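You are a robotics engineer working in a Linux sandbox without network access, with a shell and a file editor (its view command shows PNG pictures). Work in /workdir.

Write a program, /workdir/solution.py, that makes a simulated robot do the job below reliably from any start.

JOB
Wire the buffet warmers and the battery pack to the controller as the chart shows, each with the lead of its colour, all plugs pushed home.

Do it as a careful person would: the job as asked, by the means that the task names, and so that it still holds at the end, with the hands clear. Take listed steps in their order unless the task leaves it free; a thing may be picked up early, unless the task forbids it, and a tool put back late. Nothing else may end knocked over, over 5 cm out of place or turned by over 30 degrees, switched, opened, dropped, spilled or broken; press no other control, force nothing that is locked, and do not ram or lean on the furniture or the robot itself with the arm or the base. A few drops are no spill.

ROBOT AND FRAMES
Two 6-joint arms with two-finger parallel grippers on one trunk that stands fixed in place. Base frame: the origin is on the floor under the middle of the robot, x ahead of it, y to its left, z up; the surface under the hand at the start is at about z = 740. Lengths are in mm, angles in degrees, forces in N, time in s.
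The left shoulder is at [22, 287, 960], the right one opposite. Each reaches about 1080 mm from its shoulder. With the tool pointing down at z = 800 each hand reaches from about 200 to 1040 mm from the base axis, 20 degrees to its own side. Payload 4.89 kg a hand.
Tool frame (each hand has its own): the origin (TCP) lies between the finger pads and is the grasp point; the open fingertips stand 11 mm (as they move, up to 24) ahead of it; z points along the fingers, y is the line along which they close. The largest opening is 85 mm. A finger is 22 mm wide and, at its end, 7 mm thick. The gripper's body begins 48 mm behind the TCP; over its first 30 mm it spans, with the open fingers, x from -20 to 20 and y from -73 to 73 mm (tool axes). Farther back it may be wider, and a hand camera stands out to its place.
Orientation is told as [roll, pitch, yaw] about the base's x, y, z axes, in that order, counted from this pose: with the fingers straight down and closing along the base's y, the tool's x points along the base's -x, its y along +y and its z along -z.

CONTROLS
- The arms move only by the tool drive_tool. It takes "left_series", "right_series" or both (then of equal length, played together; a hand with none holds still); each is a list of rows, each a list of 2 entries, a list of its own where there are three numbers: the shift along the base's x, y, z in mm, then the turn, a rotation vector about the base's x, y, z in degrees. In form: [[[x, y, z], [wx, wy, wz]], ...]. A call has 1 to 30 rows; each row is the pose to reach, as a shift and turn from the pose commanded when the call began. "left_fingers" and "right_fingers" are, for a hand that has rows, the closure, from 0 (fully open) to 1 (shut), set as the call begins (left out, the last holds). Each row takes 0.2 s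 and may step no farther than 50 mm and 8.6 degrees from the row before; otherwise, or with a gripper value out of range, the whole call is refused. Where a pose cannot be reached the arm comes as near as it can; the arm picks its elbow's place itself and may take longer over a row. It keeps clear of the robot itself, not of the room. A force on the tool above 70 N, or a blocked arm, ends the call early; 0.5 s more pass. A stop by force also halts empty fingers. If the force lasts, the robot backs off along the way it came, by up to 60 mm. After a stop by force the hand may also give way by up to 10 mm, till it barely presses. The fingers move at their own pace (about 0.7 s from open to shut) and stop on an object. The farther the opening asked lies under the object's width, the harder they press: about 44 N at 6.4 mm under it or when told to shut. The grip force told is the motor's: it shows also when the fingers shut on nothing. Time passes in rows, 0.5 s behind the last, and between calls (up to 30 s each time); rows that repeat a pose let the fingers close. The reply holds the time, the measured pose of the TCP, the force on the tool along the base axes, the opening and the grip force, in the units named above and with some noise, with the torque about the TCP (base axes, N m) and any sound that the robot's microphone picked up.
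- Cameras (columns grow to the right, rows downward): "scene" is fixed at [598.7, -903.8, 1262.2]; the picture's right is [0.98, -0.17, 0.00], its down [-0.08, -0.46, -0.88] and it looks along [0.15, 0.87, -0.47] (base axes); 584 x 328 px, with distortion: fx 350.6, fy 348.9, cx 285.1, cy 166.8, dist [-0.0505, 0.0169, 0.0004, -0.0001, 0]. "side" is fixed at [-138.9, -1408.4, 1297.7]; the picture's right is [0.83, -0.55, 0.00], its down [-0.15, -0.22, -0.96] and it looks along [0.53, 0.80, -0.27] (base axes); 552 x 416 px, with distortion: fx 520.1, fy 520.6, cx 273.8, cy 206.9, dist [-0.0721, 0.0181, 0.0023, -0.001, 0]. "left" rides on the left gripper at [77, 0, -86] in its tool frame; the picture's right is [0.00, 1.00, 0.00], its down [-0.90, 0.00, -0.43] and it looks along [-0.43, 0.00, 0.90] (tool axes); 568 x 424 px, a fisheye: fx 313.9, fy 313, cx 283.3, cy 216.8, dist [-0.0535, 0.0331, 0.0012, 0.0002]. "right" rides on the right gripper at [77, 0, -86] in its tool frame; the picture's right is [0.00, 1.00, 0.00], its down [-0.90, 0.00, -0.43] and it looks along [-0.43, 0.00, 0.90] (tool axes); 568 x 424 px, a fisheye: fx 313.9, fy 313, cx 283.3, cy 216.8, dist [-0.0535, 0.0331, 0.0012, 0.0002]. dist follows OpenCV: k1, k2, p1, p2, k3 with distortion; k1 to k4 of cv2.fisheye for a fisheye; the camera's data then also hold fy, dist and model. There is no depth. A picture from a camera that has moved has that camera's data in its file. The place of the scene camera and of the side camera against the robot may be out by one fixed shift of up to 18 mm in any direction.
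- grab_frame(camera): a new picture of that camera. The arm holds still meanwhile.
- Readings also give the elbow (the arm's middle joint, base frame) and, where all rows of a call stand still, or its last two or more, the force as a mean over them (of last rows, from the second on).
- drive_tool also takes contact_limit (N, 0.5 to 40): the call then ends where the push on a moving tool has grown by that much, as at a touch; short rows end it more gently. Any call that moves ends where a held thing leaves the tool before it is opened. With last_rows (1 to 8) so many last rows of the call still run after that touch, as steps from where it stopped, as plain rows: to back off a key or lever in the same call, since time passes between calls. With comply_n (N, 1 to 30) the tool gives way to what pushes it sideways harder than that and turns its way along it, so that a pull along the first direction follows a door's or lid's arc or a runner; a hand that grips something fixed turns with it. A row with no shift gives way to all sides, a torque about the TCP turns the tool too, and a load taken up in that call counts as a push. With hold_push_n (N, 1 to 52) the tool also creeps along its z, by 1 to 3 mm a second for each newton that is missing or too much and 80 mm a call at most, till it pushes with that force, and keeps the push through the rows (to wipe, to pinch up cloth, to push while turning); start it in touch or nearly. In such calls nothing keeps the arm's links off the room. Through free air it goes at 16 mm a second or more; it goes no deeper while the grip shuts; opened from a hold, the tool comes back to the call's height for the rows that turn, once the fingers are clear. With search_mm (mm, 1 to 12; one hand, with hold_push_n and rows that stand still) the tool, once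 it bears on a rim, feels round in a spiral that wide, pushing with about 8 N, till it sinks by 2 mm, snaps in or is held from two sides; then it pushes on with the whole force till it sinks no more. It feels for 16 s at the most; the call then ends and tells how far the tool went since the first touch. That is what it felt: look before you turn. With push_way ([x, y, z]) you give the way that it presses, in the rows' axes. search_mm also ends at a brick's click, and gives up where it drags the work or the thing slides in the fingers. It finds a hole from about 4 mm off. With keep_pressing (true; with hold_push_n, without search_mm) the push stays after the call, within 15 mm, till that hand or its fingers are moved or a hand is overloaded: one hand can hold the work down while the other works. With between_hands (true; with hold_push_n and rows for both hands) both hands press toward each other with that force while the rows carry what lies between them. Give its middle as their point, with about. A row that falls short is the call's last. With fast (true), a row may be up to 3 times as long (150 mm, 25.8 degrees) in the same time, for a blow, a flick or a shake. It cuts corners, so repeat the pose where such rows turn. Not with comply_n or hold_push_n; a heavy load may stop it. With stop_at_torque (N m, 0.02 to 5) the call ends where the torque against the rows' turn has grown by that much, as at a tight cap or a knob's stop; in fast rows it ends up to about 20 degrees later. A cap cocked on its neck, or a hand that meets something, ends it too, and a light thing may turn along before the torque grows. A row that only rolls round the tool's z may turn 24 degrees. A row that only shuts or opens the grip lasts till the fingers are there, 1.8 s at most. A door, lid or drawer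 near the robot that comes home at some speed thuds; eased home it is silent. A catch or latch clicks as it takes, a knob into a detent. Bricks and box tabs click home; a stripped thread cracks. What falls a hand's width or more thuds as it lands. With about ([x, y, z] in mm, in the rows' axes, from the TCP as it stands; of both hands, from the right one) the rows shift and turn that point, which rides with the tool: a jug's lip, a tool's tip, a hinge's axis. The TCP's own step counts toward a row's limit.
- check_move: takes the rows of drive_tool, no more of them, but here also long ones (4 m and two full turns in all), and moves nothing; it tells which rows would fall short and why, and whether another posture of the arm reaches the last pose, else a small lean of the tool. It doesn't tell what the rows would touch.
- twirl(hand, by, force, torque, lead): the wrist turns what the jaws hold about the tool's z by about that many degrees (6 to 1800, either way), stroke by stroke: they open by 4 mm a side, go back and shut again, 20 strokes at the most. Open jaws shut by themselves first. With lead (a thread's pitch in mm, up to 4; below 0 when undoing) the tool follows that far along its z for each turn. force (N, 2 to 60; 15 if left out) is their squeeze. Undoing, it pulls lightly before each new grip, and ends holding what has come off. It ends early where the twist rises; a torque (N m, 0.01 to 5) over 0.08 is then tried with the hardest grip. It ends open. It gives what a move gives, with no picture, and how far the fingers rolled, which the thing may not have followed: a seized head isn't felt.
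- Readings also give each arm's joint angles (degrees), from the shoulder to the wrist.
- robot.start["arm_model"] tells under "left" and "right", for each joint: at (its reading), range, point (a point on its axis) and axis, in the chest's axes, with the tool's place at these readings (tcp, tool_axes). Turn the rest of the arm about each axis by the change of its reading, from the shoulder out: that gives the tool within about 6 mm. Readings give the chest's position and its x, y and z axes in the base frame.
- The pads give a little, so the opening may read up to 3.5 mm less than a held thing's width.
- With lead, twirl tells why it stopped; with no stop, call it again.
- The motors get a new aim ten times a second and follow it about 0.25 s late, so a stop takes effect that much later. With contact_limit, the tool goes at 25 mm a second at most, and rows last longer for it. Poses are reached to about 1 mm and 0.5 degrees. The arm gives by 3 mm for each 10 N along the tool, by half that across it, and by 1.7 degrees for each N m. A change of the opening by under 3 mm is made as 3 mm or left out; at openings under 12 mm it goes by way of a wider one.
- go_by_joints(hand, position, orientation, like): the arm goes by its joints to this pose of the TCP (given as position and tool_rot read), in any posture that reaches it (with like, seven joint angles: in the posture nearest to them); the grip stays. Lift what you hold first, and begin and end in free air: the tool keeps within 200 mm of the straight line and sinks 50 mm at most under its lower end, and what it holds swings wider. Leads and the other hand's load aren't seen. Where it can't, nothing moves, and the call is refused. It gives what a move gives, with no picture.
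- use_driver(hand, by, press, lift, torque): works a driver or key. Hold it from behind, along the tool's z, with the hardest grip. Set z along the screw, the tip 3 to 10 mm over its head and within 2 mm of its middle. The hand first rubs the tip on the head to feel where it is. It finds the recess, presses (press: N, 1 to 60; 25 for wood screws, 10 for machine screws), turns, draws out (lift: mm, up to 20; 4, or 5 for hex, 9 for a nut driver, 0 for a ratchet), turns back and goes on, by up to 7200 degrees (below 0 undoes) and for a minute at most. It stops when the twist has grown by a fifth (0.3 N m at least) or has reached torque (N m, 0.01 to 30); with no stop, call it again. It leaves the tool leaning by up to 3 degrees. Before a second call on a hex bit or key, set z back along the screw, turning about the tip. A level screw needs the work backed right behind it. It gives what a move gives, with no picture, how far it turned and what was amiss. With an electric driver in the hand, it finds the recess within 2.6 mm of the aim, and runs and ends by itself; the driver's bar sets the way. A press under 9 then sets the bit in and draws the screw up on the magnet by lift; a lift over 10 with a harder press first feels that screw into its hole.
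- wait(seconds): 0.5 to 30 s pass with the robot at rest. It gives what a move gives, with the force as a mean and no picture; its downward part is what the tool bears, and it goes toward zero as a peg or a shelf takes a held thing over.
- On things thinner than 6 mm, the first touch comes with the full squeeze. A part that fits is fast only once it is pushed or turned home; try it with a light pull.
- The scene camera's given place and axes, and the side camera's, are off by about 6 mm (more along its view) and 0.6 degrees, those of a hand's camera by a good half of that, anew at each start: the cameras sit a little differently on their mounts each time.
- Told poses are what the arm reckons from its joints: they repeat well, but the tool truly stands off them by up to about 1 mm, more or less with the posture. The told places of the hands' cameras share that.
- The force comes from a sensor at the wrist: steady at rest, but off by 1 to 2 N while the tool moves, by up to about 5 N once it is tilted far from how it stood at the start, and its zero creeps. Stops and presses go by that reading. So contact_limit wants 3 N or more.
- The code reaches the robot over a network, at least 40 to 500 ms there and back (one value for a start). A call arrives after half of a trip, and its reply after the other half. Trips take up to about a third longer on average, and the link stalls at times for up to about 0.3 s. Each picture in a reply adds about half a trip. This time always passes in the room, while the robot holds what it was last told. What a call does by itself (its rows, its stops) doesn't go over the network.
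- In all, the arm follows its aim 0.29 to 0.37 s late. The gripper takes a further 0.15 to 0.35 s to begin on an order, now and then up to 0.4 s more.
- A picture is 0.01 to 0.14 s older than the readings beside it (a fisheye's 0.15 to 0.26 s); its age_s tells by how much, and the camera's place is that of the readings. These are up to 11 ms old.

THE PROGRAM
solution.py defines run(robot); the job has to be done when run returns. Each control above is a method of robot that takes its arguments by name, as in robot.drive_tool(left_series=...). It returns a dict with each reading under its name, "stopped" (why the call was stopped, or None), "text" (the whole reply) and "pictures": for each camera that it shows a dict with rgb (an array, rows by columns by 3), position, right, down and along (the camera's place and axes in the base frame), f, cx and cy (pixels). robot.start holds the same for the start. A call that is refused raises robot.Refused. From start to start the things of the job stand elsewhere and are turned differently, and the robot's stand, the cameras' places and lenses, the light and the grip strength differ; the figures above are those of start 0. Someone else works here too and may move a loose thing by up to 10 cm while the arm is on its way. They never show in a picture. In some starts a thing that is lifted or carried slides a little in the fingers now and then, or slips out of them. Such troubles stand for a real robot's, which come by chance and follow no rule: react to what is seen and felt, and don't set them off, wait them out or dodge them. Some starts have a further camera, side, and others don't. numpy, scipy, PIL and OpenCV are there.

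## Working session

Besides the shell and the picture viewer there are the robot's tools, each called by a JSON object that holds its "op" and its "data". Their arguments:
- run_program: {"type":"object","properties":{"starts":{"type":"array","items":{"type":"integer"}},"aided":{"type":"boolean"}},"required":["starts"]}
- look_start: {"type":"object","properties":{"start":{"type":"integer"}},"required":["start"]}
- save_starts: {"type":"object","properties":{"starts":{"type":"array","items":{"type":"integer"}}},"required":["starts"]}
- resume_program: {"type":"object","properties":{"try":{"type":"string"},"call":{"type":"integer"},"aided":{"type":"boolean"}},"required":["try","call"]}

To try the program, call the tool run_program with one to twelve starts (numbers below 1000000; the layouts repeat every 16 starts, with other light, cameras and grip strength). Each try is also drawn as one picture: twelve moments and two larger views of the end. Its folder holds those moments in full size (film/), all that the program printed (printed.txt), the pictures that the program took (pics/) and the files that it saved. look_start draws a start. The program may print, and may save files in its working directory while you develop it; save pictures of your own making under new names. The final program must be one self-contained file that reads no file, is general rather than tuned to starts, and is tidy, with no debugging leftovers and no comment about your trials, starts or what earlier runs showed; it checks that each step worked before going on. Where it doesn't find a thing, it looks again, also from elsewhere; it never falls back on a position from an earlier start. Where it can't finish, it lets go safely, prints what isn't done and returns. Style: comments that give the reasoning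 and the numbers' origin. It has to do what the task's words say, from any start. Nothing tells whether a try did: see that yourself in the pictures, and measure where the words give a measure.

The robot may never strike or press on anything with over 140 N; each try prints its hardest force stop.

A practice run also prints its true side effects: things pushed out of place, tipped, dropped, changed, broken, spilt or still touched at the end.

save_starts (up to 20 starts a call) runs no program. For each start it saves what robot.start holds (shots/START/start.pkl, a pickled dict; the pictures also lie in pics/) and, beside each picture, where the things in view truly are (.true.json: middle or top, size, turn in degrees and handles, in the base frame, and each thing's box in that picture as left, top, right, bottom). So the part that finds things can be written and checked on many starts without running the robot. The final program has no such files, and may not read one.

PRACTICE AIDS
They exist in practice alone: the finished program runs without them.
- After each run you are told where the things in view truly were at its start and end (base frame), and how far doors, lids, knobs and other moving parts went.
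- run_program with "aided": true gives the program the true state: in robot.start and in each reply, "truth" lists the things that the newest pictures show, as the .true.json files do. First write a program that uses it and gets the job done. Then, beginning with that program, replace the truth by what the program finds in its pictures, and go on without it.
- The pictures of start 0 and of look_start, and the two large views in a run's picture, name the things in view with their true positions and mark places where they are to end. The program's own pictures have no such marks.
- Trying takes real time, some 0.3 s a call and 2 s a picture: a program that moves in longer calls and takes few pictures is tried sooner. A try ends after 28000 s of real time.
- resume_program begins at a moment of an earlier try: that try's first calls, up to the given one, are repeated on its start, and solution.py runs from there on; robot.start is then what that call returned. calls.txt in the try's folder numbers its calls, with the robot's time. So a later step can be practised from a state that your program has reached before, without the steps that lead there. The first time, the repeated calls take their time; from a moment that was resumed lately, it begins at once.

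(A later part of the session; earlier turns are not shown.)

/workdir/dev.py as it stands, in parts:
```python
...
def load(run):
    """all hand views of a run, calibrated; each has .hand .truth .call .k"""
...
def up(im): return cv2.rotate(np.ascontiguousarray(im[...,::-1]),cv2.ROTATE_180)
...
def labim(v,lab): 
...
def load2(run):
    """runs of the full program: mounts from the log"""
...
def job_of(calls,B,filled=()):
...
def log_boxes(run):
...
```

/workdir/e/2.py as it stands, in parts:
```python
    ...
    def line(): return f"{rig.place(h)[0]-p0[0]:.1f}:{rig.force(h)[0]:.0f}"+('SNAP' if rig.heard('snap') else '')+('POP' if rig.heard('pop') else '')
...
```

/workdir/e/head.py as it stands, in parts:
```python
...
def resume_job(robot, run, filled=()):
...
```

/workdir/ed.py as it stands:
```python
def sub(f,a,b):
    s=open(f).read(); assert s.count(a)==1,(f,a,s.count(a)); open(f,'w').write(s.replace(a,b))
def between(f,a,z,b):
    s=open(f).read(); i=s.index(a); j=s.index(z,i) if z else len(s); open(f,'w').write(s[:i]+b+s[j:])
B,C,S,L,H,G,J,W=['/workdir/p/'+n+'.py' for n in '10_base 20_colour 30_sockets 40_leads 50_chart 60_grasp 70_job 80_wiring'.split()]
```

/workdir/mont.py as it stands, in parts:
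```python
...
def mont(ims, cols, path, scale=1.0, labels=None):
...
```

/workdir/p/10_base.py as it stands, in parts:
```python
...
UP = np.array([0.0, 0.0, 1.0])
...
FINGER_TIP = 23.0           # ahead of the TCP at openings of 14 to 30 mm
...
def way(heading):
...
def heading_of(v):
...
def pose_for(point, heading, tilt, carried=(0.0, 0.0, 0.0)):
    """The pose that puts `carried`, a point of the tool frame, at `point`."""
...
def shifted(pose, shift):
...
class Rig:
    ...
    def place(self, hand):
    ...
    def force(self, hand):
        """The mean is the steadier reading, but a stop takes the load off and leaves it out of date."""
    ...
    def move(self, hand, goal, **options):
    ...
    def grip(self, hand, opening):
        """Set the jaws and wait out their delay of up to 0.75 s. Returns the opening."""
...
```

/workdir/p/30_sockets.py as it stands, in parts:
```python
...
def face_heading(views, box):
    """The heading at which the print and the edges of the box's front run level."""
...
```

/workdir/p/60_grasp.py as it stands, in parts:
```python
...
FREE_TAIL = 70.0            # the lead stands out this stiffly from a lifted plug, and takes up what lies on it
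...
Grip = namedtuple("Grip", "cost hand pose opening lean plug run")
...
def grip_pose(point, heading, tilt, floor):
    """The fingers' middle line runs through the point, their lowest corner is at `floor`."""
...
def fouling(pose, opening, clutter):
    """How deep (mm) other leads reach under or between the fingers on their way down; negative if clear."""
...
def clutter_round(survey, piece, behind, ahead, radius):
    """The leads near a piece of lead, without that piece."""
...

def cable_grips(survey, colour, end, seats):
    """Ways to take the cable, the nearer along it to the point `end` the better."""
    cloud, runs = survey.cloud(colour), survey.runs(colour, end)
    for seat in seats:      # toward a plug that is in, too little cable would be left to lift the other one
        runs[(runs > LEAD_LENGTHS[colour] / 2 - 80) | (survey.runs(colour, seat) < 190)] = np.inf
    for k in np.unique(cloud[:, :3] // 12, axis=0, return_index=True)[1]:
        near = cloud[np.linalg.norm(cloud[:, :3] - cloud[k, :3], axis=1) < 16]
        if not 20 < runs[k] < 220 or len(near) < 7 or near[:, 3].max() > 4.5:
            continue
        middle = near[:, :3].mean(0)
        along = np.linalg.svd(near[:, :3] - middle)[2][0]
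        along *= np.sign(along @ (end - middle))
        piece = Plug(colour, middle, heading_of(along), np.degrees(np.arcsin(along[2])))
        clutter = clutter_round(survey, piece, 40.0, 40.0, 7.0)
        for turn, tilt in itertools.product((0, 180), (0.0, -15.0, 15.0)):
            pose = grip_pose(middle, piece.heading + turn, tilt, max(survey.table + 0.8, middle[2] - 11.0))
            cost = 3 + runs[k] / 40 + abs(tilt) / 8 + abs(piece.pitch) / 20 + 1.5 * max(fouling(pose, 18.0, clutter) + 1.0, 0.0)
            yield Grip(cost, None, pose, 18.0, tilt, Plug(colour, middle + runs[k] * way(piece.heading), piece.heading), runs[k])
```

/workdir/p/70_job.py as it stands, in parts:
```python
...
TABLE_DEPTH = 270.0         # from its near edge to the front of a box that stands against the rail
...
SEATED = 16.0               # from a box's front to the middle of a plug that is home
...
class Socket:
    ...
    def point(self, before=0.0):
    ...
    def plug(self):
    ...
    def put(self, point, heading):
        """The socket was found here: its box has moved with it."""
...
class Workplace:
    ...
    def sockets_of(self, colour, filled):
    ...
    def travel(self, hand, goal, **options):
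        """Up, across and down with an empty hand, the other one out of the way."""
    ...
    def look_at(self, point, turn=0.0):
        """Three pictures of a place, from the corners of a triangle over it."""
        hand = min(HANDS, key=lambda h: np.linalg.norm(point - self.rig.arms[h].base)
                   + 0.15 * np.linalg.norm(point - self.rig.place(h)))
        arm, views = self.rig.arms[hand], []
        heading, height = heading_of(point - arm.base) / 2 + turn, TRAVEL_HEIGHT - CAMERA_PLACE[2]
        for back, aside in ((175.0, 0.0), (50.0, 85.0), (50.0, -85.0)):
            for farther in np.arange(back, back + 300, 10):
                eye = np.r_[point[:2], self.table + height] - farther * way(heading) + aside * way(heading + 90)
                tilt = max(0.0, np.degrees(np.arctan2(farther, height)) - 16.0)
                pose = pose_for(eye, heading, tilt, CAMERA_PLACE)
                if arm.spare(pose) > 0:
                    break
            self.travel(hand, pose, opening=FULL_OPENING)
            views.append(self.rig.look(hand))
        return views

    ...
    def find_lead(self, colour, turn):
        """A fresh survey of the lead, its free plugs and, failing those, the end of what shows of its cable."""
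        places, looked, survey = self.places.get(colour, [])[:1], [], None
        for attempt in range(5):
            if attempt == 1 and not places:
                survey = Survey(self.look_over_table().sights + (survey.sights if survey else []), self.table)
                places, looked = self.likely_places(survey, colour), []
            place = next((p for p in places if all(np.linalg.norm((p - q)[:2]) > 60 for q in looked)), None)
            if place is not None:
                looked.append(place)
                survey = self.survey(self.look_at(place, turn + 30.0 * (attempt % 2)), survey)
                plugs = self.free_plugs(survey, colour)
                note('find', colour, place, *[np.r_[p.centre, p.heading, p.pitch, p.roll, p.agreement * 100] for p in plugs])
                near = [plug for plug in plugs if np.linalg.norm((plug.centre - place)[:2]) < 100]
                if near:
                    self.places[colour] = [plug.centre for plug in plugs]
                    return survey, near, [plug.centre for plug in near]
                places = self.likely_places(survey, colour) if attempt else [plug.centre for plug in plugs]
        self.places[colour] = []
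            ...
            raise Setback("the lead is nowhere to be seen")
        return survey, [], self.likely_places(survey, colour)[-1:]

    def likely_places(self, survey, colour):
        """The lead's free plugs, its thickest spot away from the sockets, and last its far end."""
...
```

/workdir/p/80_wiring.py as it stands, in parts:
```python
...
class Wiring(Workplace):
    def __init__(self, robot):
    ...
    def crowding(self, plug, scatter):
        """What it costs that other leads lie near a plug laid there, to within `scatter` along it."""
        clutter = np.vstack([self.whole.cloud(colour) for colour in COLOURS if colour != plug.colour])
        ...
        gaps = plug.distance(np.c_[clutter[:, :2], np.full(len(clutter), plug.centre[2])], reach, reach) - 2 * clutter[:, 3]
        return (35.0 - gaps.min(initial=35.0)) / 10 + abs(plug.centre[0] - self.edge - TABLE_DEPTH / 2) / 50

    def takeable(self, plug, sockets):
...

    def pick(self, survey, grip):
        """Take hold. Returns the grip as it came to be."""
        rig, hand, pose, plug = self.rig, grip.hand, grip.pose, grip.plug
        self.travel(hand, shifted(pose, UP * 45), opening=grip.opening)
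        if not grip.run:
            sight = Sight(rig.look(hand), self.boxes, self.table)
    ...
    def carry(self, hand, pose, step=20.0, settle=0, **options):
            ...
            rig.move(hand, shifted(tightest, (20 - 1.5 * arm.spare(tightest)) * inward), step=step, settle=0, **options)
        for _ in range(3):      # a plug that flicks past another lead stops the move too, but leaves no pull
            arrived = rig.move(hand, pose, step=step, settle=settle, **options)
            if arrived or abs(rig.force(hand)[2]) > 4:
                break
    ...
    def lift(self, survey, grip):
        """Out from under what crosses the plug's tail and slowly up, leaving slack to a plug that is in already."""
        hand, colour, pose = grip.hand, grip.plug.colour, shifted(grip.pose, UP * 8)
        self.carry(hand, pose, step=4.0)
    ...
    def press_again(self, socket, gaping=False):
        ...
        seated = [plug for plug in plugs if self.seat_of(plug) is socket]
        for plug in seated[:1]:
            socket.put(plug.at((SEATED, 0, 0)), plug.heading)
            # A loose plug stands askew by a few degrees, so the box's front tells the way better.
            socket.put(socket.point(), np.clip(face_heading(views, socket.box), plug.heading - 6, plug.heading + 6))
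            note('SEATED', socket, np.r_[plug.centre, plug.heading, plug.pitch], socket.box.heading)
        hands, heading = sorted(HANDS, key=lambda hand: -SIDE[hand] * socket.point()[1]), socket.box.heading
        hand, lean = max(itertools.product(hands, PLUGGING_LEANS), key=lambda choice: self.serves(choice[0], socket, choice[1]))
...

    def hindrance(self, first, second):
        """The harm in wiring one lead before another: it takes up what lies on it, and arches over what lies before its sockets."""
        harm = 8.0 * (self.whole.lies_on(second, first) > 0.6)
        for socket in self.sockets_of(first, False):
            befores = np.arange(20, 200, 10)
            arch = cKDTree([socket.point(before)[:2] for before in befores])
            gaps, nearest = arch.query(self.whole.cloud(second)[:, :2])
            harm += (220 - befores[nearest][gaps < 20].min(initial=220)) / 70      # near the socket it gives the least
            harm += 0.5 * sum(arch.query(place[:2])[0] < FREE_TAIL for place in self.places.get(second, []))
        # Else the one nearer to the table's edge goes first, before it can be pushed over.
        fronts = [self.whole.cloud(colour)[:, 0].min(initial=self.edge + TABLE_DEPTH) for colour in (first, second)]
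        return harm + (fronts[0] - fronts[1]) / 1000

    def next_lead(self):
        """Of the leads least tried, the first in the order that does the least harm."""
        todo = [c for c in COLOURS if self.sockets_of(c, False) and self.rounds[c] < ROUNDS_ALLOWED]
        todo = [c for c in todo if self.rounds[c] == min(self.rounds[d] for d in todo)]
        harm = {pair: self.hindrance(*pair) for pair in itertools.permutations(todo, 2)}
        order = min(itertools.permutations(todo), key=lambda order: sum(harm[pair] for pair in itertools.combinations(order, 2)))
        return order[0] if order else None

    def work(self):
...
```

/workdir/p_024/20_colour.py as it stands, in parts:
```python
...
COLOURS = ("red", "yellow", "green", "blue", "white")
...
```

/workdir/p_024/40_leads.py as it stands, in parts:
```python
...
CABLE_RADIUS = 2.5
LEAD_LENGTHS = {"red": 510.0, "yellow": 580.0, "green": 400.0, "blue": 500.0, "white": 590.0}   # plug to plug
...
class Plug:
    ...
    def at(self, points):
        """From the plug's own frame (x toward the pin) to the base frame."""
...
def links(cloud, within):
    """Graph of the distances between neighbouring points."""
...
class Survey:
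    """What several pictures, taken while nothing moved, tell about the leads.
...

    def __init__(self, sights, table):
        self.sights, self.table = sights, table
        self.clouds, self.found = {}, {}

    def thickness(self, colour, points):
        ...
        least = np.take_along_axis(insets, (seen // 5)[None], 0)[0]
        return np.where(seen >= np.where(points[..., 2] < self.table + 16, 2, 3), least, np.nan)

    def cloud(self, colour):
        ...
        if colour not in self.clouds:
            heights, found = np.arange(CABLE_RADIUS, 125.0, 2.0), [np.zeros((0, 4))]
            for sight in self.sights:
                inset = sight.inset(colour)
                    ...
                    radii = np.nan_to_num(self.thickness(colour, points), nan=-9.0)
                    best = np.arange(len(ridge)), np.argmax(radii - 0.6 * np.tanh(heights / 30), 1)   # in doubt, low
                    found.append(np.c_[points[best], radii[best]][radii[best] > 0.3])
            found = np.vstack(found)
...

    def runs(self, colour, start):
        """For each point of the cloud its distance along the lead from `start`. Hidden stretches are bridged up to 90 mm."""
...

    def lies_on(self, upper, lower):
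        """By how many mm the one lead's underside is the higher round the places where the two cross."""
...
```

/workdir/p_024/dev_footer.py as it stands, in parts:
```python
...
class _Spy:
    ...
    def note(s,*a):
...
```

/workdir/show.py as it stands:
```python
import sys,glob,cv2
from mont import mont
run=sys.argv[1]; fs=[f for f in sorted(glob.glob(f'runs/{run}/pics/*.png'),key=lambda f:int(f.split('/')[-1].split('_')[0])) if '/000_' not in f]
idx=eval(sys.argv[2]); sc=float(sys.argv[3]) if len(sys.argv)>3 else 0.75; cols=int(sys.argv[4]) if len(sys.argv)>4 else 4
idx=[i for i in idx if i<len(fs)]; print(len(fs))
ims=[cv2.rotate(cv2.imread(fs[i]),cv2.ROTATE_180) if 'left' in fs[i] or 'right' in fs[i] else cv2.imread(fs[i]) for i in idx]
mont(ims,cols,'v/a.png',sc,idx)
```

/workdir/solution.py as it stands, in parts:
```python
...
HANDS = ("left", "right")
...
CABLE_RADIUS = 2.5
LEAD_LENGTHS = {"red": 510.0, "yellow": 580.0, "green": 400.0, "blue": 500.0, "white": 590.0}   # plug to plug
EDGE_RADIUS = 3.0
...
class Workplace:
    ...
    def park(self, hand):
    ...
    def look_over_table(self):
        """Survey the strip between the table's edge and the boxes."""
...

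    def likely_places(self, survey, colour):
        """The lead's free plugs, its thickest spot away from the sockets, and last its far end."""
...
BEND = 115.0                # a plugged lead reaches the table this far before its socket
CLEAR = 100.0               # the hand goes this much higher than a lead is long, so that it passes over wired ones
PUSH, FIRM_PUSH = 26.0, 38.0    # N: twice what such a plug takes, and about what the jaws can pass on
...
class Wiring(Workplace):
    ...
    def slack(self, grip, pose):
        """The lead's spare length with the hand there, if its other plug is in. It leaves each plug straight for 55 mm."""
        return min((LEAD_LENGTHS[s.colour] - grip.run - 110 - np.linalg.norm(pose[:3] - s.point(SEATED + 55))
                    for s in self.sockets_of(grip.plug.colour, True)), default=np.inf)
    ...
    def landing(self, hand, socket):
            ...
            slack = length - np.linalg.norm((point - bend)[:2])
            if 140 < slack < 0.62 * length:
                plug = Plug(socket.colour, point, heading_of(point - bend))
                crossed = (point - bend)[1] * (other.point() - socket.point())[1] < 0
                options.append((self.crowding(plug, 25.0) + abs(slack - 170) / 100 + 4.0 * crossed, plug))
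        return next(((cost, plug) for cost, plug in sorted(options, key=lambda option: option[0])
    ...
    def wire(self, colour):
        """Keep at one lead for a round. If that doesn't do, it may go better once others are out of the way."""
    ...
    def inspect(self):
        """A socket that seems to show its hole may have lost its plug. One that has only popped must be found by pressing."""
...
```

```bash
cd /workdir; cp -r p p_026; python - <<'E'
from ed import *
# hanging ends
sub(L,'''    def __init__(self, sights, table):
        self.sights, self.table = sights, table
''','''    def __init__(self, sights, table, edge=None):
        """With `edge`, the x of the table's edge, it takes in what hangs down before that."""
        self.sights, self.table, self.edge = sights, table, edge
''')
sub(L,'''        return np.where(seen >= np.where(points[..., 2] < self.table + 16, 2, 3), least, np.nan)''',
'''        return np.where(seen >= np.where(abs(points[..., 2] - self.table) < 16, 2, 3), least, np.nan)''')
sub(L,'''            heights, found = np.arange(CABLE_RADIUS, 125.0, 2.0), [np.zeros((0, 4))]
''','''            heights, found = np.arange(CABLE_RADIUS - (300.0 if self.edge else 0.0), 125.0, 2.0), [np.zeros((0, 4))]
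''')
sub(L,'''                    best = np.arange(len(ridge)), np.argmax(radii - 0.6 * np.tanh(heights / 30), 1)   # in doubt, low
''','''                    radii[(heights < 0) & (points[..., 0] > (self.edge or 0.0) + 40)] = -9.0
                    best = np.arange(len(ridge)), np.argmax(radii - 0.6 * np.tanh(abs(heights) / 30), 1)   # in doubt, on the table
''')
between(G,'def cable_grips(',None,'''def cable_grips(survey, colour, end, seats):
    """Ways to take the cable, the nearer along it to the point `end` the better."""
    cloud, runs = survey.cloud(colour), survey.runs(colour, end)
    for seat in seats:
        # The lead may go on out of sight, so it is also measured from the plug that is in.
        # Near that one, too little cable would be left to lift the other.
        runs = np.maximum(runs, LEAD_LENGTHS[colour] - 30 - survey.runs(colour, seat, or_straight=True))
        runs[runs > LEAD_LENGTHS[colour] / 2 - 80] = np.inf
    for k in np.unique(cloud[:, :3] // 12, axis=0, return_index=True)[1]:
        near = cloud[np.linalg.norm(cloud[:, :3] - cloud[k, :3], axis=1) < 16]
        if not 20 < runs[k] < 220 or len(near) < 7 or near[:, 3].max() > 4.5:
            continue
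        middle = near[:, :3].mean(0)
        if middle[2] < survey.table - 40:       # it hangs over the edge, so the hand comes from the robot's side
            pose = pose_for(middle, 0.0, 60.0, (0.0, 0.0, FINGER_TIP - 9))
            yield Grip(3 + runs[k] / 40, None, pose, 40.0, -30.0, Plug(colour, middle - runs[k] * UP, 180.0, -90.0), runs[k])
            continue
        along = np.linalg.svd(near[:, :3] - middle)[2][0]
        along *= np.sign(along @ (end - middle))
        piece = Plug(colour, middle, heading_of(along), np.degrees(np.arcsin(along[2])))
        clutter = clutter_round(survey, piece, 40.0, 40.0, 7.0)
        for turn, tilt in itertools.product((0, 180), (0.0, -15.0, 15.0)):
            pose = grip_pose(middle, piece.heading + turn, tilt, max(survey.table + 0.8, middle[2] - 11.0))
            cost = 3 + runs[k] / 40 + abs(tilt) / 8 + abs(piece.pitch) / 20 + 1.5 * max(fouling(pose, 18.0, clutter) + 1.0, 0.0)
            if middle[2] > survey.table:
                yield Grip(cost, None, pose, 18.0, tilt, Plug(colour, middle + runs[k] * way(piece.heading), piece.heading), runs[k])
''')
between(L,'    def runs(self','    def lies_on','''    def runs(self, colour, start, or_straight=False):
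        """For each point of the cloud its distance along the lead from `start`.

        Hidden stretches are bridged up to 90 mm. Beyond a longer one the distance is
        infinite, or with `or_straight` that of the straight line.
        """
        cloud = self.cloud(colour)
        graph = links(cloud, 24.0).maximum(minimum_spanning_tree(links(cloud, 90.0)))
        straight = np.linalg.norm(cloud[:, :3] - start, axis=1)
        runs = straight.min() + dijkstra(graph, directed=False, indices=np.argmin(straight))
        return np.where(np.isinf(runs) & or_straight, straight, runs)

''')
sub(J,'''eye = np.r_[point[:2], self.table + height] - farther''','''eye = np.r_[point[:2], min(point[2], self.table) + height] - farther''')
sub(J,'''        return survey, [], self.likely_places(survey, colour)[-1:]
''','''        end = self.likely_places(survey, colour)[-1]
        if end[0] < self.edge + 25:         # the rest hangs over the edge
            views = self.look_at(np.array([self.edge - 70, end[1], self.table - 100]), turn / 2)
            survey = Survey(self.survey(views, survey).sights, self.table, self.edge)
            end = min(survey.cloud(colour)[np.isfinite(survey.runs(colour, end)), :3], key=lambda point: point[2])
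            note('hanging', end)
        return survey, [], [end]
''')
sub(W,'''        self.travel(hand, shifted(pose, UP * 45), opening=grip.opening)
''','''        self.travel(hand, self.clear_of_edge(shifted(pose, UP * 45)), opening=grip.opening)
''')
sub(W,'''    def pick(self, survey, grip):''','''    def clear_of_edge(self, pose):
        """Lower than the table's top, the hand must keep back to get up or down past it."""
        return pose if pose[2] > self.table + 20 else np.r_[min(pose[0] - 30, self.edge - 60), pose[1:]]

    def pick(self, survey, grip):''')
sub(W,'''hand, colour, pose = grip.hand, grip.plug.colour, shifted(grip.pose, UP * 8)''','''hand, colour, pose = grip.hand, grip.plug.colour, self.clear_of_edge(shifted(grip.pose, UP * 8))''')
sub(W,'''        for _ in range(3):      # a plug that flicks past another lead stops the move too, but leaves no pull
            arrived = rig.move(hand, pose, step=step, settle=settle, **options)
            if arrived or abs(rig.force(hand)[2]) > 4:''','''        for _ in range(3):      # a plug that flicks past another lead stops the move too, but leaves no pull
            arrived = rig.move(hand, pose, step=step, settle=settle, **options)
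            if arrived or np.linalg.norm(rig.force(hand)) > 4.8:''')
sub(W,'''        return (35.0 - gaps.min(initial=35.0)) / 10 + abs(plug.centre[0] - self.edge - TABLE_DEPTH / 2) / 50
''','''        inside = plug.centre[0] - self.edge     # a plug comes to lie up to 50 mm from its spot
        return (35.0 - gaps.min(initial=35.0)) / 10 + abs(inside - TABLE_DEPTH / 2) / 50 + max(115.0 - inside, 0.0) / 10
''')
sub(W,'''        """What it costs that other leads lie near a plug laid there, to within `scatter` along it."""''','''        """What it costs that other leads or the edge are near a plug laid there, to within `scatter` along it."""''')
sub(W,'''        for plug in seated[:1]:
            socket.put(plug.at((SEATED, 0, 0)), plug.heading)
            # A loose plug stands askew by a few degrees, so the box's front tells the way better.
            socket.put(socket.point(), np.clip(face_heading(views, socket.box), plug.heading - 6, plug.heading + 6))
''','''        for plug in seated[:1]:
            heading = (plug.heading + 90) % 180 - 90        # with its pin hidden, a plug may seem to face either way
            socket.put(plug.centre + SEATED * way(heading), heading)
            # A loose plug stands askew by a few degrees, so the box's front tells the way better.
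            socket.put(socket.point(), np.clip(face_heading(views, socket.box), heading - 6, heading + 6))
''')
between(W,'    def hindrance(','    def next_lead','''    def hindrance(self, first, second):
        """The harm in wiring one lead before another.

        It takes up what lies on it, arches over what lies before its sockets, and on its
        way between them may sweep off a lead that already lies over the edge.
        """
        cloud, places = self.whole.cloud(second), self.places.get(second, [])
        harm = 8.0 * (self.whole.lies_on(second, first) > 0.6)
        befores = np.arange(20, 200, 10)
        for socket in self.sockets_of(first, False):
            arch = cKDTree([socket.point(before)[:2] for before in befores])
            gaps, nearest = arch.query(cloud[:, :2])
            harm += (220 - befores[nearest][gaps < 20].min(initial=220)) / 70      # near the socket it gives the least
            harm += 0.5 * sum(arch.query(place[:2])[0] < FREE_TAIL for place in places)
        low, high = sorted(socket.point()[1] for socket in self.sockets if socket.colour == first)
        inside = min((place[0] - self.edge for place in places if low - 80 < place[1] < high + 80), default=np.inf)
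        if cloud[:, 0].min(initial=np.inf) < self.edge + 20:
            harm += max(100.0 - inside, 0.0) / 7
        return harm

''')
E
grep -h 'stopped in' runs/02[246]*/log.txt | grep -v heard | python -c "
import sys,re,numpy as np
for l in sys.stdin:
    a=re.findall(r'\[([-\d][^\]]*)\]',l); p=eval(a[0]); F=np.array(eval(a[2])); w=float(re.search(r' w (\S+)',l)[1])
    if p[2]>815: print(int(p[2]),F.tolist(),round(np.linalg.norm(F),1),w,end=' | ')
"; echo; python t25.py | cut -c1-150
```

```text
837 [1.9, -0.1, -1.0] 2.1 3.6 | 845 [3.6, -1.1, -1.0] 3.9 3.9 | 881 [2.4, 0.1, -1.6] 2.9 3.1 | 877 [3.4, -1.2, -1.7] 4.0 3.6 | 854 [3.1, 0.6, -1.0] 3.3 6.7 | 936 [2.5, 1.2, -5.7] 6.3 13.9 | 919 [2.4, 1.2, -4.9] 5.6 13.9 | 920 [2.2, 1.4, -5.7] 6.3 13.9 | 1335 [-3.5, -2.5, 3.6] 5.6 14.1 | 914 [1.2, -0.8, -0.7] 1.6 14.1 | 996 [0.9, -0.6, -3.1] 3.3 14.0 | 950 [-1.1, -0.7, 0.5] 1.4 13.9 | 880 [-0.5, -0.7, -0.3] 0.9 14.5 | 880 [-0.7, -1.1, -0.3] 1.3 14.5 | 918 [1.5, -2.6, -4.8] 5.7 14.1 | 909 [0.1, 0.5, -0.6] 0.8 14.1 | 895 [0.6, 1.3, -6.6] 6.8 14.3 | 898 [0.7, 2.6, -6.6] 7.1 14.1 | 857 [1.0, -0.3, 0.3] 1.1 14.1 | 884 [0.2, 0.7, 0.8] 1.1 18.5 | 883 [0.7, 1.2, 1.2] 1.8 17.6 | 815 [0.4, -0.9, -0.7] 1.2 26.4 | 821 [0.4, -1.9, -0.1] 1.9 26.0 | 853 [-1.2, -0.5, 3.1] 3.4 30.4 | 852 [0.5, 0.1, 1.8] 1.9 30.4 | 852 [0.2, -0.7, 1.2] 1.4 29.9 | 851 [-0.5, -0.4, 2.0] 2.1 29.9 | 852 [0.1, -1.3, 2.7] 3.0 29.9 | 817 [0.1, -0.4, 0.3] 0.5 29.9 | 1288 [-0.7, -3.6, -2.2] 4.3 13.9 | 828 [1.8, -0.3, -0.3] 1.8 13.9 | 1035 [1.1, -0.5, -5.1] 5.2 2.9 | 840 [2.4, -2.2, -2.5] 4.1 18.8 | 847 [4.5, -3.6, -5.2] 7.8 18.8 | 1307 [0.4, -2.8, -6.2] 6.8 14.0 | 1273 [-0.6, -3.3, -7.3] 8.0 14.0 | 853 [5.5, -0.8, -0.9] 5.6 2.8 | 844 [5.4, -2.5, -0.2] 6.0 2.8 | 860 [4.5, -2.3, -0.7] 5.1 2.8 | 865 [4.6, -2.3, -0.3] 5.2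 2.8 | 849 [6.9, -4.0, -3.1] 8.6 3.2 | 888 [4.4, -6.5, -4.4] 9.0 3.2 | 848 [6.0, -2.4, -1.5] 6.6 2.4 | 883 [7.5, -4.3, -5.0] 10.0 2.4 | 885 [2.3, -4.9, -3.5] 6.4 2.4 | 898 [1.2, -0.4, 0.0] 1.3 14.0 | 847 [2.4, 3.3, -2.3] 4.7 19.2 | 846 [1.1, 0.1, 1.3] 1.7 19.2 | 845 [1.3, 0.0, 0.3] 1.3 19.2 | 846 [1.7, -1.2, -1.0] 2.3 14.0 | 842 [0.2, 0.1, 3.8] 3.8 30.4 | 820 [5.1, -2.6, -1.1] 5.8 30.4 | 
015_start0 0 rwygb {'ry': 2.8, 'rg': 2.0, 'rb': 4.5, 'wy': 1.0, 'wg': 1.1, 'yg': 2.1}
015_start19 3 rwgyb {'rw': 0.5, 'ry': 2.6, 'wg': 10.3}
015_start2 2 wgybr {'wg': 1.0, 'wy': 2.4, 'wr': 2.3, 'gy': 2.9, 'yr': 2.5}
019_start37 5 brgyw {'by': 3.4, 'ry': 2.5, 'gy': 3.3, 'gw': 3.9}
019_start40 8 ybrwg {'yr': 2.0, 'yw': 1.4, 'yg': 1.9, 'rg': 1.0, 'wg': 1.3}
019_start45 13 gbrwy {'gr': 5.8, 'gw': 3.5, 'by': 5.4, 'ry': 2.3}
019_start46 14 brwyg {'by': 2.0, 'bg': 1.0, 'ry': 1.4, 'rg': 2.4, 'wy': 1.0, 'wg': 0.9, 'yg': 2.4}
022_start49 1 rwygb {'ry': 2.8, 'rg': 3.0, 'rb': 1.1, 'wy': 0.5, 'wg': 1.1, 'yg': 3.0}
022_start52 4 wgybr {'wg': 1.3, 'gy': 1.0, 'gr': 1.0, 'yr': 0.7}
022_start54 6 gbwyr {'gw': 3.6, 'gy': 2.7, 'gr': 1.7, 'by': 2.9, 'wy': 1.0, 'wr': 1.4, 'yr': 1.4}
022_start55 7 rgbwy {'ry': 3.4, 'gw': 3.3, 'gy': 3.0, 'by': 4.0}
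022_start57 9 rgwyb {'ry': 3.6, 'gw': 3.4, 'gy': 1.0}
022_start58 10 wgyrb {'wg': 1.2, 'wr': 1.4, 'gr': 1.0, 'yr': 0.7}
022_start59 11 rwgby {'rg': 1.4, 'rb': 1.3, 'ry': 1.6, 'wy': 1.0, 'gy': 2.7, 'by': 2.7}
022_start60 12 wgybr {'wg': 1.6, 'wr': 1.9, 'gr': 1.0, 'yr': 1.6}
```

```bash
cd /workdir; cat > t26.py <<'E'
from dev import *
C=pickle.load(open('v/clouds.pkl','rb'))
for run,cl in C.items():
    if run.endswith('b'): continue
    B=log_boxes(run); edge=max(b.front[0] for b in B)-270; o=[]
    for c in COLOURS:
        s=cl[c][cl[c][:,3]>5,:3]; P=[]
        while len(s) and len(P)<2: P.append(s[0]); s=s[np.linalg.norm(s-s[0],axis=1)>25]
        m=cl[c][:,0].min()-edge
        if m<25: o.append(f"{c[0]} {m:.0f} {sorted(int(p[0]-edge) for p in P)} y{P[0][1]:.0f} mean {np.mean(cl[c][:,0])-edge:.0f}")
    print(int(run.split('start')[1])%16,' | '.join(o))
E
python t26.py
```

```text
0 r -19 [43, 82] y-305 mean 38 | b 15 [76, 117] y184 mean 72
3 g 3 [40, 83] y-33 mean 43 | w -10 [124, 162] y-4 mean 81
2 b -11 [37, 75] y234 mean 33
5 g 8 [70, 111] y-107 mean 82 | b -7 [66, 105] y182 mean 53
8 
13 r 4 [66, 97] y-298 mean 52 | g -36 [38, 75] y-9 mean 25 | w 11 [176, 372] y-171 mean 101
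14 r -10 [76, 86] y-149 mean 52
1 r 13 [70, 110] y-276 mean 69
4 r 24 [72, 113] y-236 mean 77
6 g 11 [34, 76] y-125 mean 67
7 g 19 [35, 77] y23 mean 65
9 r -19 [38, 79] y-184 mean 37 | g -38 [55, 91] y-32 mean 25 | b -21 [-20, 21] y-671 mean 98
10 g -44 [63, 101] y22 mean 40 | b -15 [-15, 22] y-675 mean 55
11 r -31 [40, 78] y-354 mean 32
12 
```

```bash
cd /workdir; python - <<'E'
from ed import *
between(W,'''        low, high = sorted(socket.point()[1] for socket in self.sockets if''','    def next_lead','''        low, high = sorted(socket.point()[1] for socket in self.sockets if socket.colour == first)
        if any(low - 80 < place[1] < high + 80 for place in places) and len(cloud):
            harm += max(self.edge + 55 - cloud[:, 0].mean(), 0.0) / 4
        return harm

''')
E
python t25.py | cut -c1-150
cat > e/5.py <<'E'

def run(robot):
    J=resume_job(robot,'026_start114',(0,2,3,4,5,6,7,8,9)); J.rig.latched=9
    for s in J.sockets: s.home=s.filled
    J.sockets[0].put(np.array([901.5,170,J.table+42]),0.0)
    J.look_over_table(); J.places['blue']=[]
    J.wire('blue'); J.inspect()
    for h in HANDS: J.park(h)
    note('END',J.rig.latched)
E
cat p/[0-9]*.py e/head.py e/5.py p/dev_footer.py > solution.py; python -c "import solution"; sed -n '408,413p' runs/026_start114/calls.txt | cut -c1-150
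```

```text
015_start0 0 rwygb {'ry': 2.8, 'rg': 2.0, 'rb': 1.1, 'wy': 1.0, 'wg': 1.1, 'yg': 2.1}
015_start19 3 rwgyb {'rw': 0.5, 'ry': 2.6, 'wg': 4.9}
015_start2 2 wgybr {'wg': 1.0, 'wy': 2.4, 'wr': 2.3, 'gy': 2.9, 'yr': 2.5}
019_start37 5 byrwg {'by': 3.4, 'yr': 2.4, 'wg': 1.9}
019_start40 8 ybrwg {'yr': 2.0, 'yw': 1.4, 'yg': 1.9, 'rg': 1.0, 'wg': 1.3}
019_start45 13 gbrwy {'gr': 1.7, 'gw': 3.5, 'by': 5.4, 'ry': 2.3}
019_start46 14 brwyg {'by': 2.0, 'bg': 1.0, 'ry': 1.4, 'rg': 2.4, 'wy': 1.0, 'wg': 0.9, 'yg': 2.4}
022_start49 1 wygbr {'wy': 0.5, 'wg': 1.1, 'yg': 3.0, 'yr': 0.6, 'gr': 1.0}
022_start52 4 wgybr {'wg': 1.3, 'gy': 1.0, 'gr': 1.0, 'yr': 0.7}
022_start54 6 bwyrg {'by': 2.9, 'wy': 1.0, 'wr': 1.4, 'wg': 1.6, 'yr': 1.4, 'yg': 1.0}
022_start55 7 bwyrg {'by': 4.0, 'wr': 1.6, 'wg': 2.1, 'yr': 0.9}
022_start57 9 rgwyb {'ry': 3.6, 'gw': 3.4, 'gy': 1.0}
022_start58 10 gwyrb {'gw': 3.4, 'gr': 1.0, 'wr': 1.4, 'yr': 0.7}
022_start59 11 rwgby {'rg': 1.4, 'rb': 1.3, 'ry': 1.6, 'wy': 1.0, 'gy': 2.7, 'by': 2.7}
022_start60 12 wgybr {'wg': 1.6, 'wr': 1.9, 'gr': 1.0, 'yr': 1.6}
408 1088.7 s drive_tool
409 1090.1 s drive_tool
410 1091.4 s drive_tool
411 1094.8 s drive_tool
412 1095.1 s grab_frame
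413 1097.5 s drive_tool
```

{"op": "resume_program", "data": {"try": "026_start114", "call": 410}}

```text
start 114: the program ran to its end; ended at 1371 s after 156 calls; force stops 0; side effects: none; picture: runs/027_start114/film.png
truly, at the start (base frame, mm): red lead middle [748.0, -345.0, 743.0]; red plug middle [702.0, -215.0, 747.0], turned 155.0 degrees; red plug middle [740.0, -198.0, 747.0], turned 112.0 degrees; blue lead middle [623.0, 350.0, 735.0]; blue plug middle [669.0, 214.0, 747.0], turned -119.0 degrees; blue plug middle [707.0, 233.0, 747.0], turned -145.0 degrees; yellow lead middle [769.0, 190.0, 742.0]; yellow plug middle [770.0, 20.0, 747.0], turned 160.0 degrees; yellow plug middle [807.0, 39.0, 747.0], turned 123.0 degrees; green lead middle [731.0, 20.0, 747.0]; green plug middle [773.0, 127.0, 747.0], turned -124.0 degrees; green plug middle [811.0, 108.0, 747.0], turned -119.0 degrees; white lead middle [818.0, -290.0, 743.0]; white plug middle [807.0, -133.0, 747.0], turned 118.0 degrees; white plug middle [848.0, -122.0, 747.0], turned 84.0 degrees
truly, at the end (base frame, mm): red lead middle [746.0, 262.0, 770.0]; red plug middle [832.0, 422.0, 782.0], turned -125.0 degrees; red plug middle [886.0, 125.0, 782.0], turned 27.0 degrees; blue lead middle [684.0, 192.0, 689.0]; blue plug middle [886.0, 170.0, 782.0], turned 96.0 degrees; blue plug middle [626.0, 207.0, 469.0], turned 81.0 degrees; yellow lead middle [740.0, -89.0, 766.0]; yellow plug middle [886.0, 80.0, 782.0], turned -90.0 degrees; yellow plug middle [845.0, -278.0, 782.0], turned 180.0 degrees; green lead middle [777.0, -40.0, 764.0]; green plug middle [886.0, 35.0, 781.0], turned 10.0 degrees; green plug middle [884.0, -128.0, 782.0], turned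 36.0 degrees; white lead middle [784.0, -195.0, 757.0]; white plug middle [835.0, -401.0, 782.0], turned 78.0 degrees; white plug middle [886.0, -10.0, 782.0], turned -89.0 degrees
blue lead: the lead can't be reached where it lies
blue lead: the lead can't be reached where it lies
blue lead: the lead can't be reached where it lies
blue lead: the lead can't be reached where it lies
```

```bash
cd /workdir; grep -v '  \. ' runs/027_start114/log.txt | cut -c1-150 | head -30; ls runs/027_start114/pics | head -5; python show.py 027_start114 "[12,13,14,15,16,17,18,19]" 0.7 4
```

```text
[c9 p6] seen {'blue': []}
[c18 p12] seen {'blue': []}
[c25 p15] find blue [886.1, 168.3, 788.0]
[c31 p18] find blue [627.5, 196.0, 742.0]
[c42 p21] hanging [615.6, 202.7, 714.0]
[c42 p21] SETBACK blue the lead can't be reached where it lies
[c52 p27] seen {'blue': []}
[c59 p30] find blue [891.5, 169.1, 782.0]
[c65 p33] find blue [752.6, 179.8, 764.0]
[c71 p36] find blue [626.1, 197.3, 742.0]
[c82 p39] hanging [616.9, 201.6, 720.0]
[c82 p39] SETBACK blue the lead can't be reached where it lies
[c92 p45] seen {'blue': []}
[c99 p48] find blue [629.1, 195.3, 742.0]
[c105 p51] find blue [925.0, 176.0, 742.0]
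[c116 p54] hanging [620.0, 204.4, 694.0]
[c116 p54] SETBACK blue the lead can't be reached where it lies
[c126 p60] seen {'blue': []}
[c133 p63] find blue [679.4, 186.1, 754.0]
[c144 p66] hanging [616.0, 202.4, 714.0]
[c144 p66] SETBACK blue the lead can't be reached where it lies
[c154 p72] EMPTY blue plug in the warmer
[c156 p72] END 9
[c156 p72] real 346.6 cpu 24.8
461_left.json
461_left.png
462_right.json
462_right.png
464_left.json
72
```

View /workdir/v/a.png

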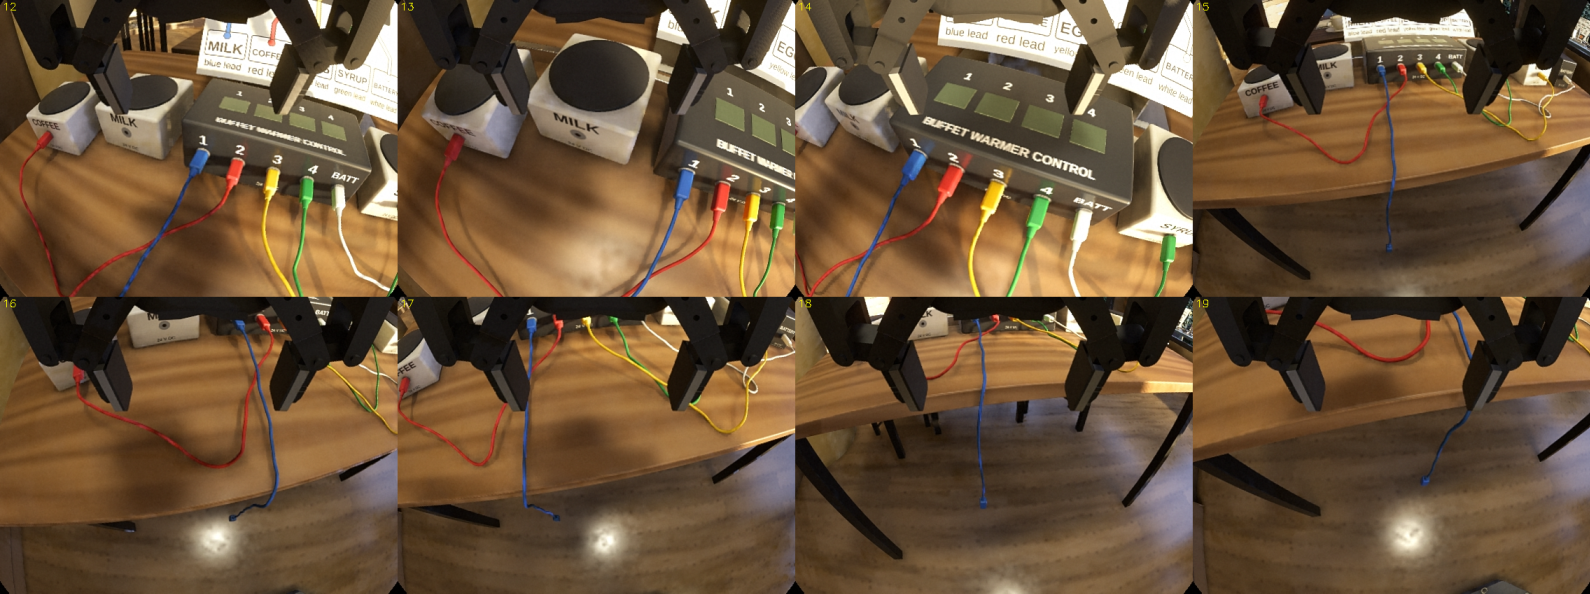

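```bash
cd /workdir; cat > t27.py <<'E'
from dev import *
V0,c0,r0=load2('026_start114'); B=log_boxes('026_start114')
import pickle
cs=pickle.load(open('runs/027_start114/calls.pkl','rb'))
if 'arm_model' not in cs[0][2]:
    for k in c0[0][2]: cs[0][2].setdefault(k,c0[0][2][k])
    pickle.dump(cs,open('runs/027_start114/calls.pkl','wb'))
V,c,r=load('027_start114'); J=job_of(c,B); J.table=739.5; ims=[]
for a in (18,36,51,63):
    S=Survey(J.survey(V[a:a+3]).sights,J.table,J.edge); cl=S.cloud('blue')
    print(a,len(cl),[(np.round(np.median(cl[m],0)).tolist(),int(m.sum())) for z in range(440,760,40) if (m:=(cl[:,2]>z)&(cl[:,2]<z+40)).any()])
    print('  ',[v.place for v in V[a:a+3]])
    if a<40: ims+=[up(labim(s.view,s.labels)) for s in S.sights]
mont(ims,3,'v/a.png',0.8,['']*len(ims))
E
python t27.py
```

```text
18 82 [([626.0, 205.0, 466.0, 6.0], 4), ([626.0, 204.0, 580.0, 1.0], 12), ([626.0, 206.0, 616.0, 1.0], 11), ([624.0, 206.0, 658.0, 1.0], 15), ([618.0, 204.0, 699.0, 1.0], 16), ([669.0, 188.0, 752.0, 1.0], 23)]
   [array([388.5, 234.6, 878.8]), array([529.9, 289.9, 879.3]), array([494.6, 125.1, 879.5])]
36 109 [([626.0, 205.0, 466.0, 6.0], 4), ([626.0, 206.0, 594.0, 1.0], 4), ([627.0, 206.0, 620.0, 1.0], 12), ([624.0, 206.0, 662.0, 1.0], 13), ([617.0, 204.0, 705.0, 1.0], 14), ([660.0, 188.0, 748.0, 1.0], 61)]
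   [array([411.7, 292.1, 878.9]), array([564. , 297.9, 879.8]), array([474.6, 154.3, 879.2])]
51 65 [([626.0, 205.0, 469.0, 7.0], 4), ([625.0, 206.0, 628.0, 1.0], 4), ([624.0, 206.0, 660.0, 1.0], 16), ([618.0, 204.0, 700.0, 1.0], 16), ([669.0, 187.0, 754.0, 1.0], 20)]
   [array([385.7, 173.3, 880.4]), array([499.3, 273.5, 879.2]), array([522.5, 106. , 879.2])]
63 79 [([624.0, 206.0, 468.0, 6.0], 6), ([627.0, 203.0, 556.0, 1.0], 2), ([626.0, 204.0, 580.0, 1.0], 13), ([626.0, 206.0, 616.0, 1.0], 11), ([624.0, 206.0, 662.0, 1.0], 15), ([618.0, 204.0, 698.0, 1.0], 16), ([620.0, 199.0, 730.0, 1.0], 13)]
   [array([389. , 233.5, 879.6]), array([529.4, 290.5, 878.8]), array([494.2, 124.1, 879. ])]
```

View /workdir/v/a.png

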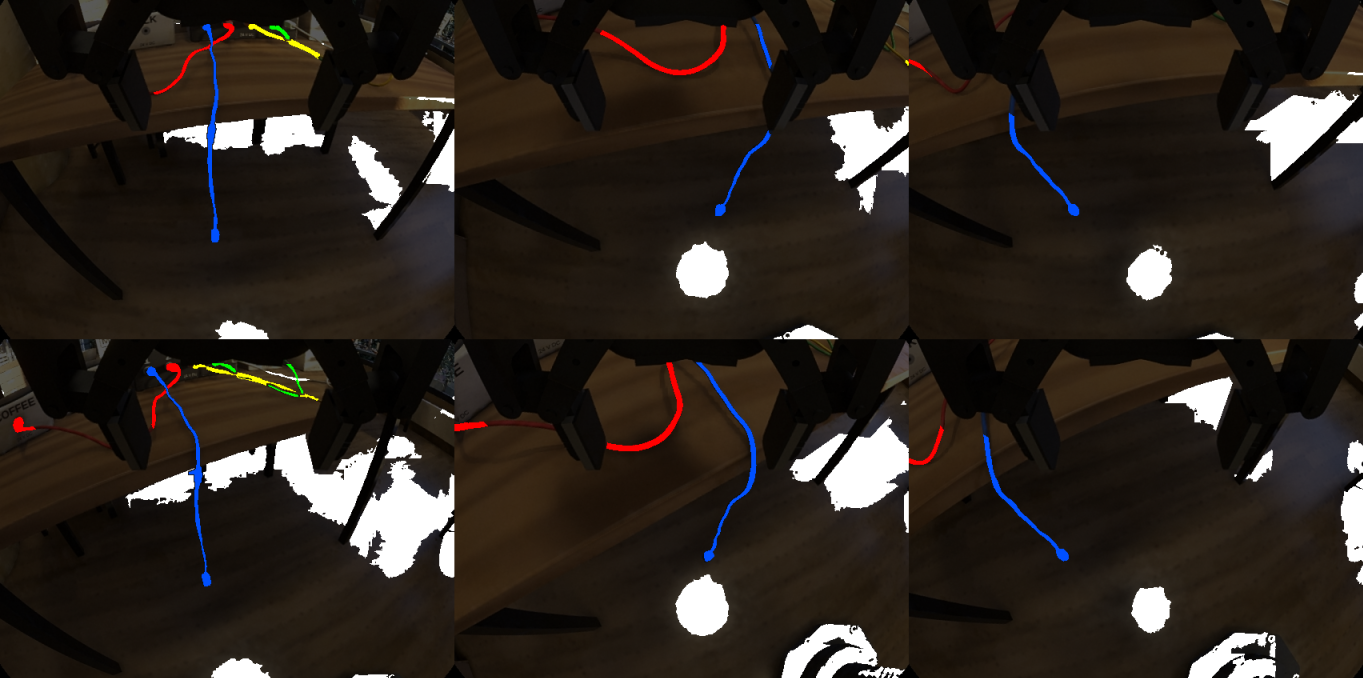

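```bash
cd /workdir; cat > t26.py <<'E'
from dev import *
C=pickle.load(open('v/clouds.pkl','rb'))
for c in COLOURS:
    o=[]
    for run,cl in C.items():
        S=Survey([],740.); S.clouds=cl
        s=cl[c][cl[c][:,3]>5,:3]; P=[]
        while len(s) and len(P)<2: m=np.linalg.norm(s-s[0],axis=1)>25; P.append(s[~m].mean(0)); s=s[m]
        if len(P)==2: o.append(S.runs(c,P[0])[np.argmin(np.linalg.norm(cl[c][:,:3]-P[1],axis=1))])
    print(c,np.round(o))
E
python t26.py
```

```text
red [528. 523. 525. 523. 521.  61.  19.  52. 534.  57. 524. 525. 526. 524.  58. 257.]
yellow [615. 610.  63. 614. 611. 617.  77. 618. 126. 613. 306. 610. 620. 612. 618. 616.]
green [421. 419. 419. 414. 417.  59. 137. 119. 116. 417. 422. 421. 417.  52. 421. 423.]
blue [ 52.  63. 195. 534.  56.  49.  88. 212. 211.  51. 202.  inf 100. 224. 537.]
white [618. 622. 619.  58. 623.  inf 171. 618. 217. 624. 623. 617. 623. 620.  58. 619.]
```

```bash
cd /workdir; python - <<'E'
from ed import *
sub(L,'{"red": 510.0, "yellow": 580.0, "green": 400.0, "blue": 500.0, "white": 590.0}','{"red": 525.0, "yellow": 615.0, "green": 420.0, "blue": 535.0, "white": 620.0}')
sub(W,'CLEAR = 100.0               #','CLEAR = 80.0                #')
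sub(W,'''It leaves each plug straight for 55 mm."""
        return min((LEAD_LENGTHS[s.colour] - grip.run - 110 - np.linalg.norm(pose[:3] - s.point(SEATED + 55))''','''It leaves each plug straight for 65 mm."""
        return min((LEAD_LENGTHS[s.colour] - grip.run - 130 - np.linalg.norm(pose[:3] - s.point(SEATED + 65))''')
sub(W,'if 140 < slack < 0.62 * length:','if 165 < slack < 0.64 * length:')
sub(W,'abs(slack - 170) / 100','abs(slack - 195) / 100')
sub(G,'LEAD_LENGTHS[colour] - 30 - survey','LEAD_LENGTHS[colour] - 25 - survey')
sub(G,'LEAD_LENGTHS[colour] / 2 - 80]','LEAD_LENGTHS[colour] / 2 - 90]')
between(J,'''        end = self.likely_places(survey, colour)[-1]
''','    def likely_places','''        end = self.likely_places(survey, colour)[-1]
        if end[0] < self.edge + 25:         # the rest hangs over the edge
            sights = self.survey(self.look_at(np.array([self.edge - 70, end[1], self.table - 100]), turn / 2)).sights
            hanging = Survey(sights, self.table, self.edge).cloud(colour)
            survey.clouds[colour] = np.vstack([survey.cloud(colour), hanging[hanging[:, 2] < self.table]])
            note('hanging', self.likely_places(survey, colour)[-1])
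        return survey, [], self.likely_places(survey, colour)[-1:]

''')
E
cat p/[0-9]*.py e/head.py e/5.py p/dev_footer.py > solution.py; python -c "import solution"
```

```text
(no output)
```

{"op": "resume_program", "data": {"try": "026_start114", "call": 410}}

```text
start 114: the program ran to its end; ended at 1286 s after 85 calls; force stops 0; side effects: none; picture: runs/028_start114/film.png
truly, at the start (base frame, mm): red lead middle [748.0, -345.0, 743.0]; red plug middle [702.0, -215.0, 747.0], turned 155.0 degrees; red plug middle [740.0, -198.0, 747.0], turned 112.0 degrees; blue lead middle [623.0, 350.0, 735.0]; blue plug middle [669.0, 214.0, 747.0], turned -119.0 degrees; blue plug middle [707.0, 233.0, 747.0], turned -145.0 degrees; yellow lead middle [769.0, 190.0, 742.0]; yellow plug middle [770.0, 20.0, 747.0], turned 160.0 degrees; yellow plug middle [807.0, 39.0, 747.0], turned 123.0 degrees; green lead middle [731.0, 20.0, 747.0]; green plug middle [773.0, 127.0, 747.0], turned -124.0 degrees; green plug middle [811.0, 108.0, 747.0], turned -119.0 degrees; white lead middle [818.0, -290.0, 743.0]; white plug middle [807.0, -133.0, 747.0], turned 118.0 degrees; white plug middle [848.0, -122.0, 747.0], turned 84.0 degrees
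truly, at the end (base frame, mm): red lead middle [743.0, 257.0, 771.0]; red plug middle [832.0, 422.0, 782.0], turned -87.0 degrees; red plug middle [886.0, 125.0, 782.0], turned 11.0 degrees; blue lead middle [752.0, 229.0, 773.0]; blue plug middle [886.0, 170.0, 782.0], turned -177.0 degrees; blue plug middle [885.0, 288.0, 782.0], turned 6.0 degrees; yellow lead middle [740.0, -89.0, 766.0]; yellow plug middle [886.0, 80.0, 782.0], turned -90.0 degrees; yellow plug middle [845.0, -278.0, 782.0], turned 180.0 degrees; green lead middle [777.0, -40.0, 764.0]; green plug middle [885.0, 35.0, 781.0], turned 16.0 degrees; green plug middle [884.0, -128.0, 782.0], turned 36.0 degrees; white lead middle [784.0, -195.0, 757.0]; white plug middle [835.0, -401.0, 782.0], turned 78.0 degrees; white plug middle [886.0, -10.0, 782.0], turned -85.0 degrees
```

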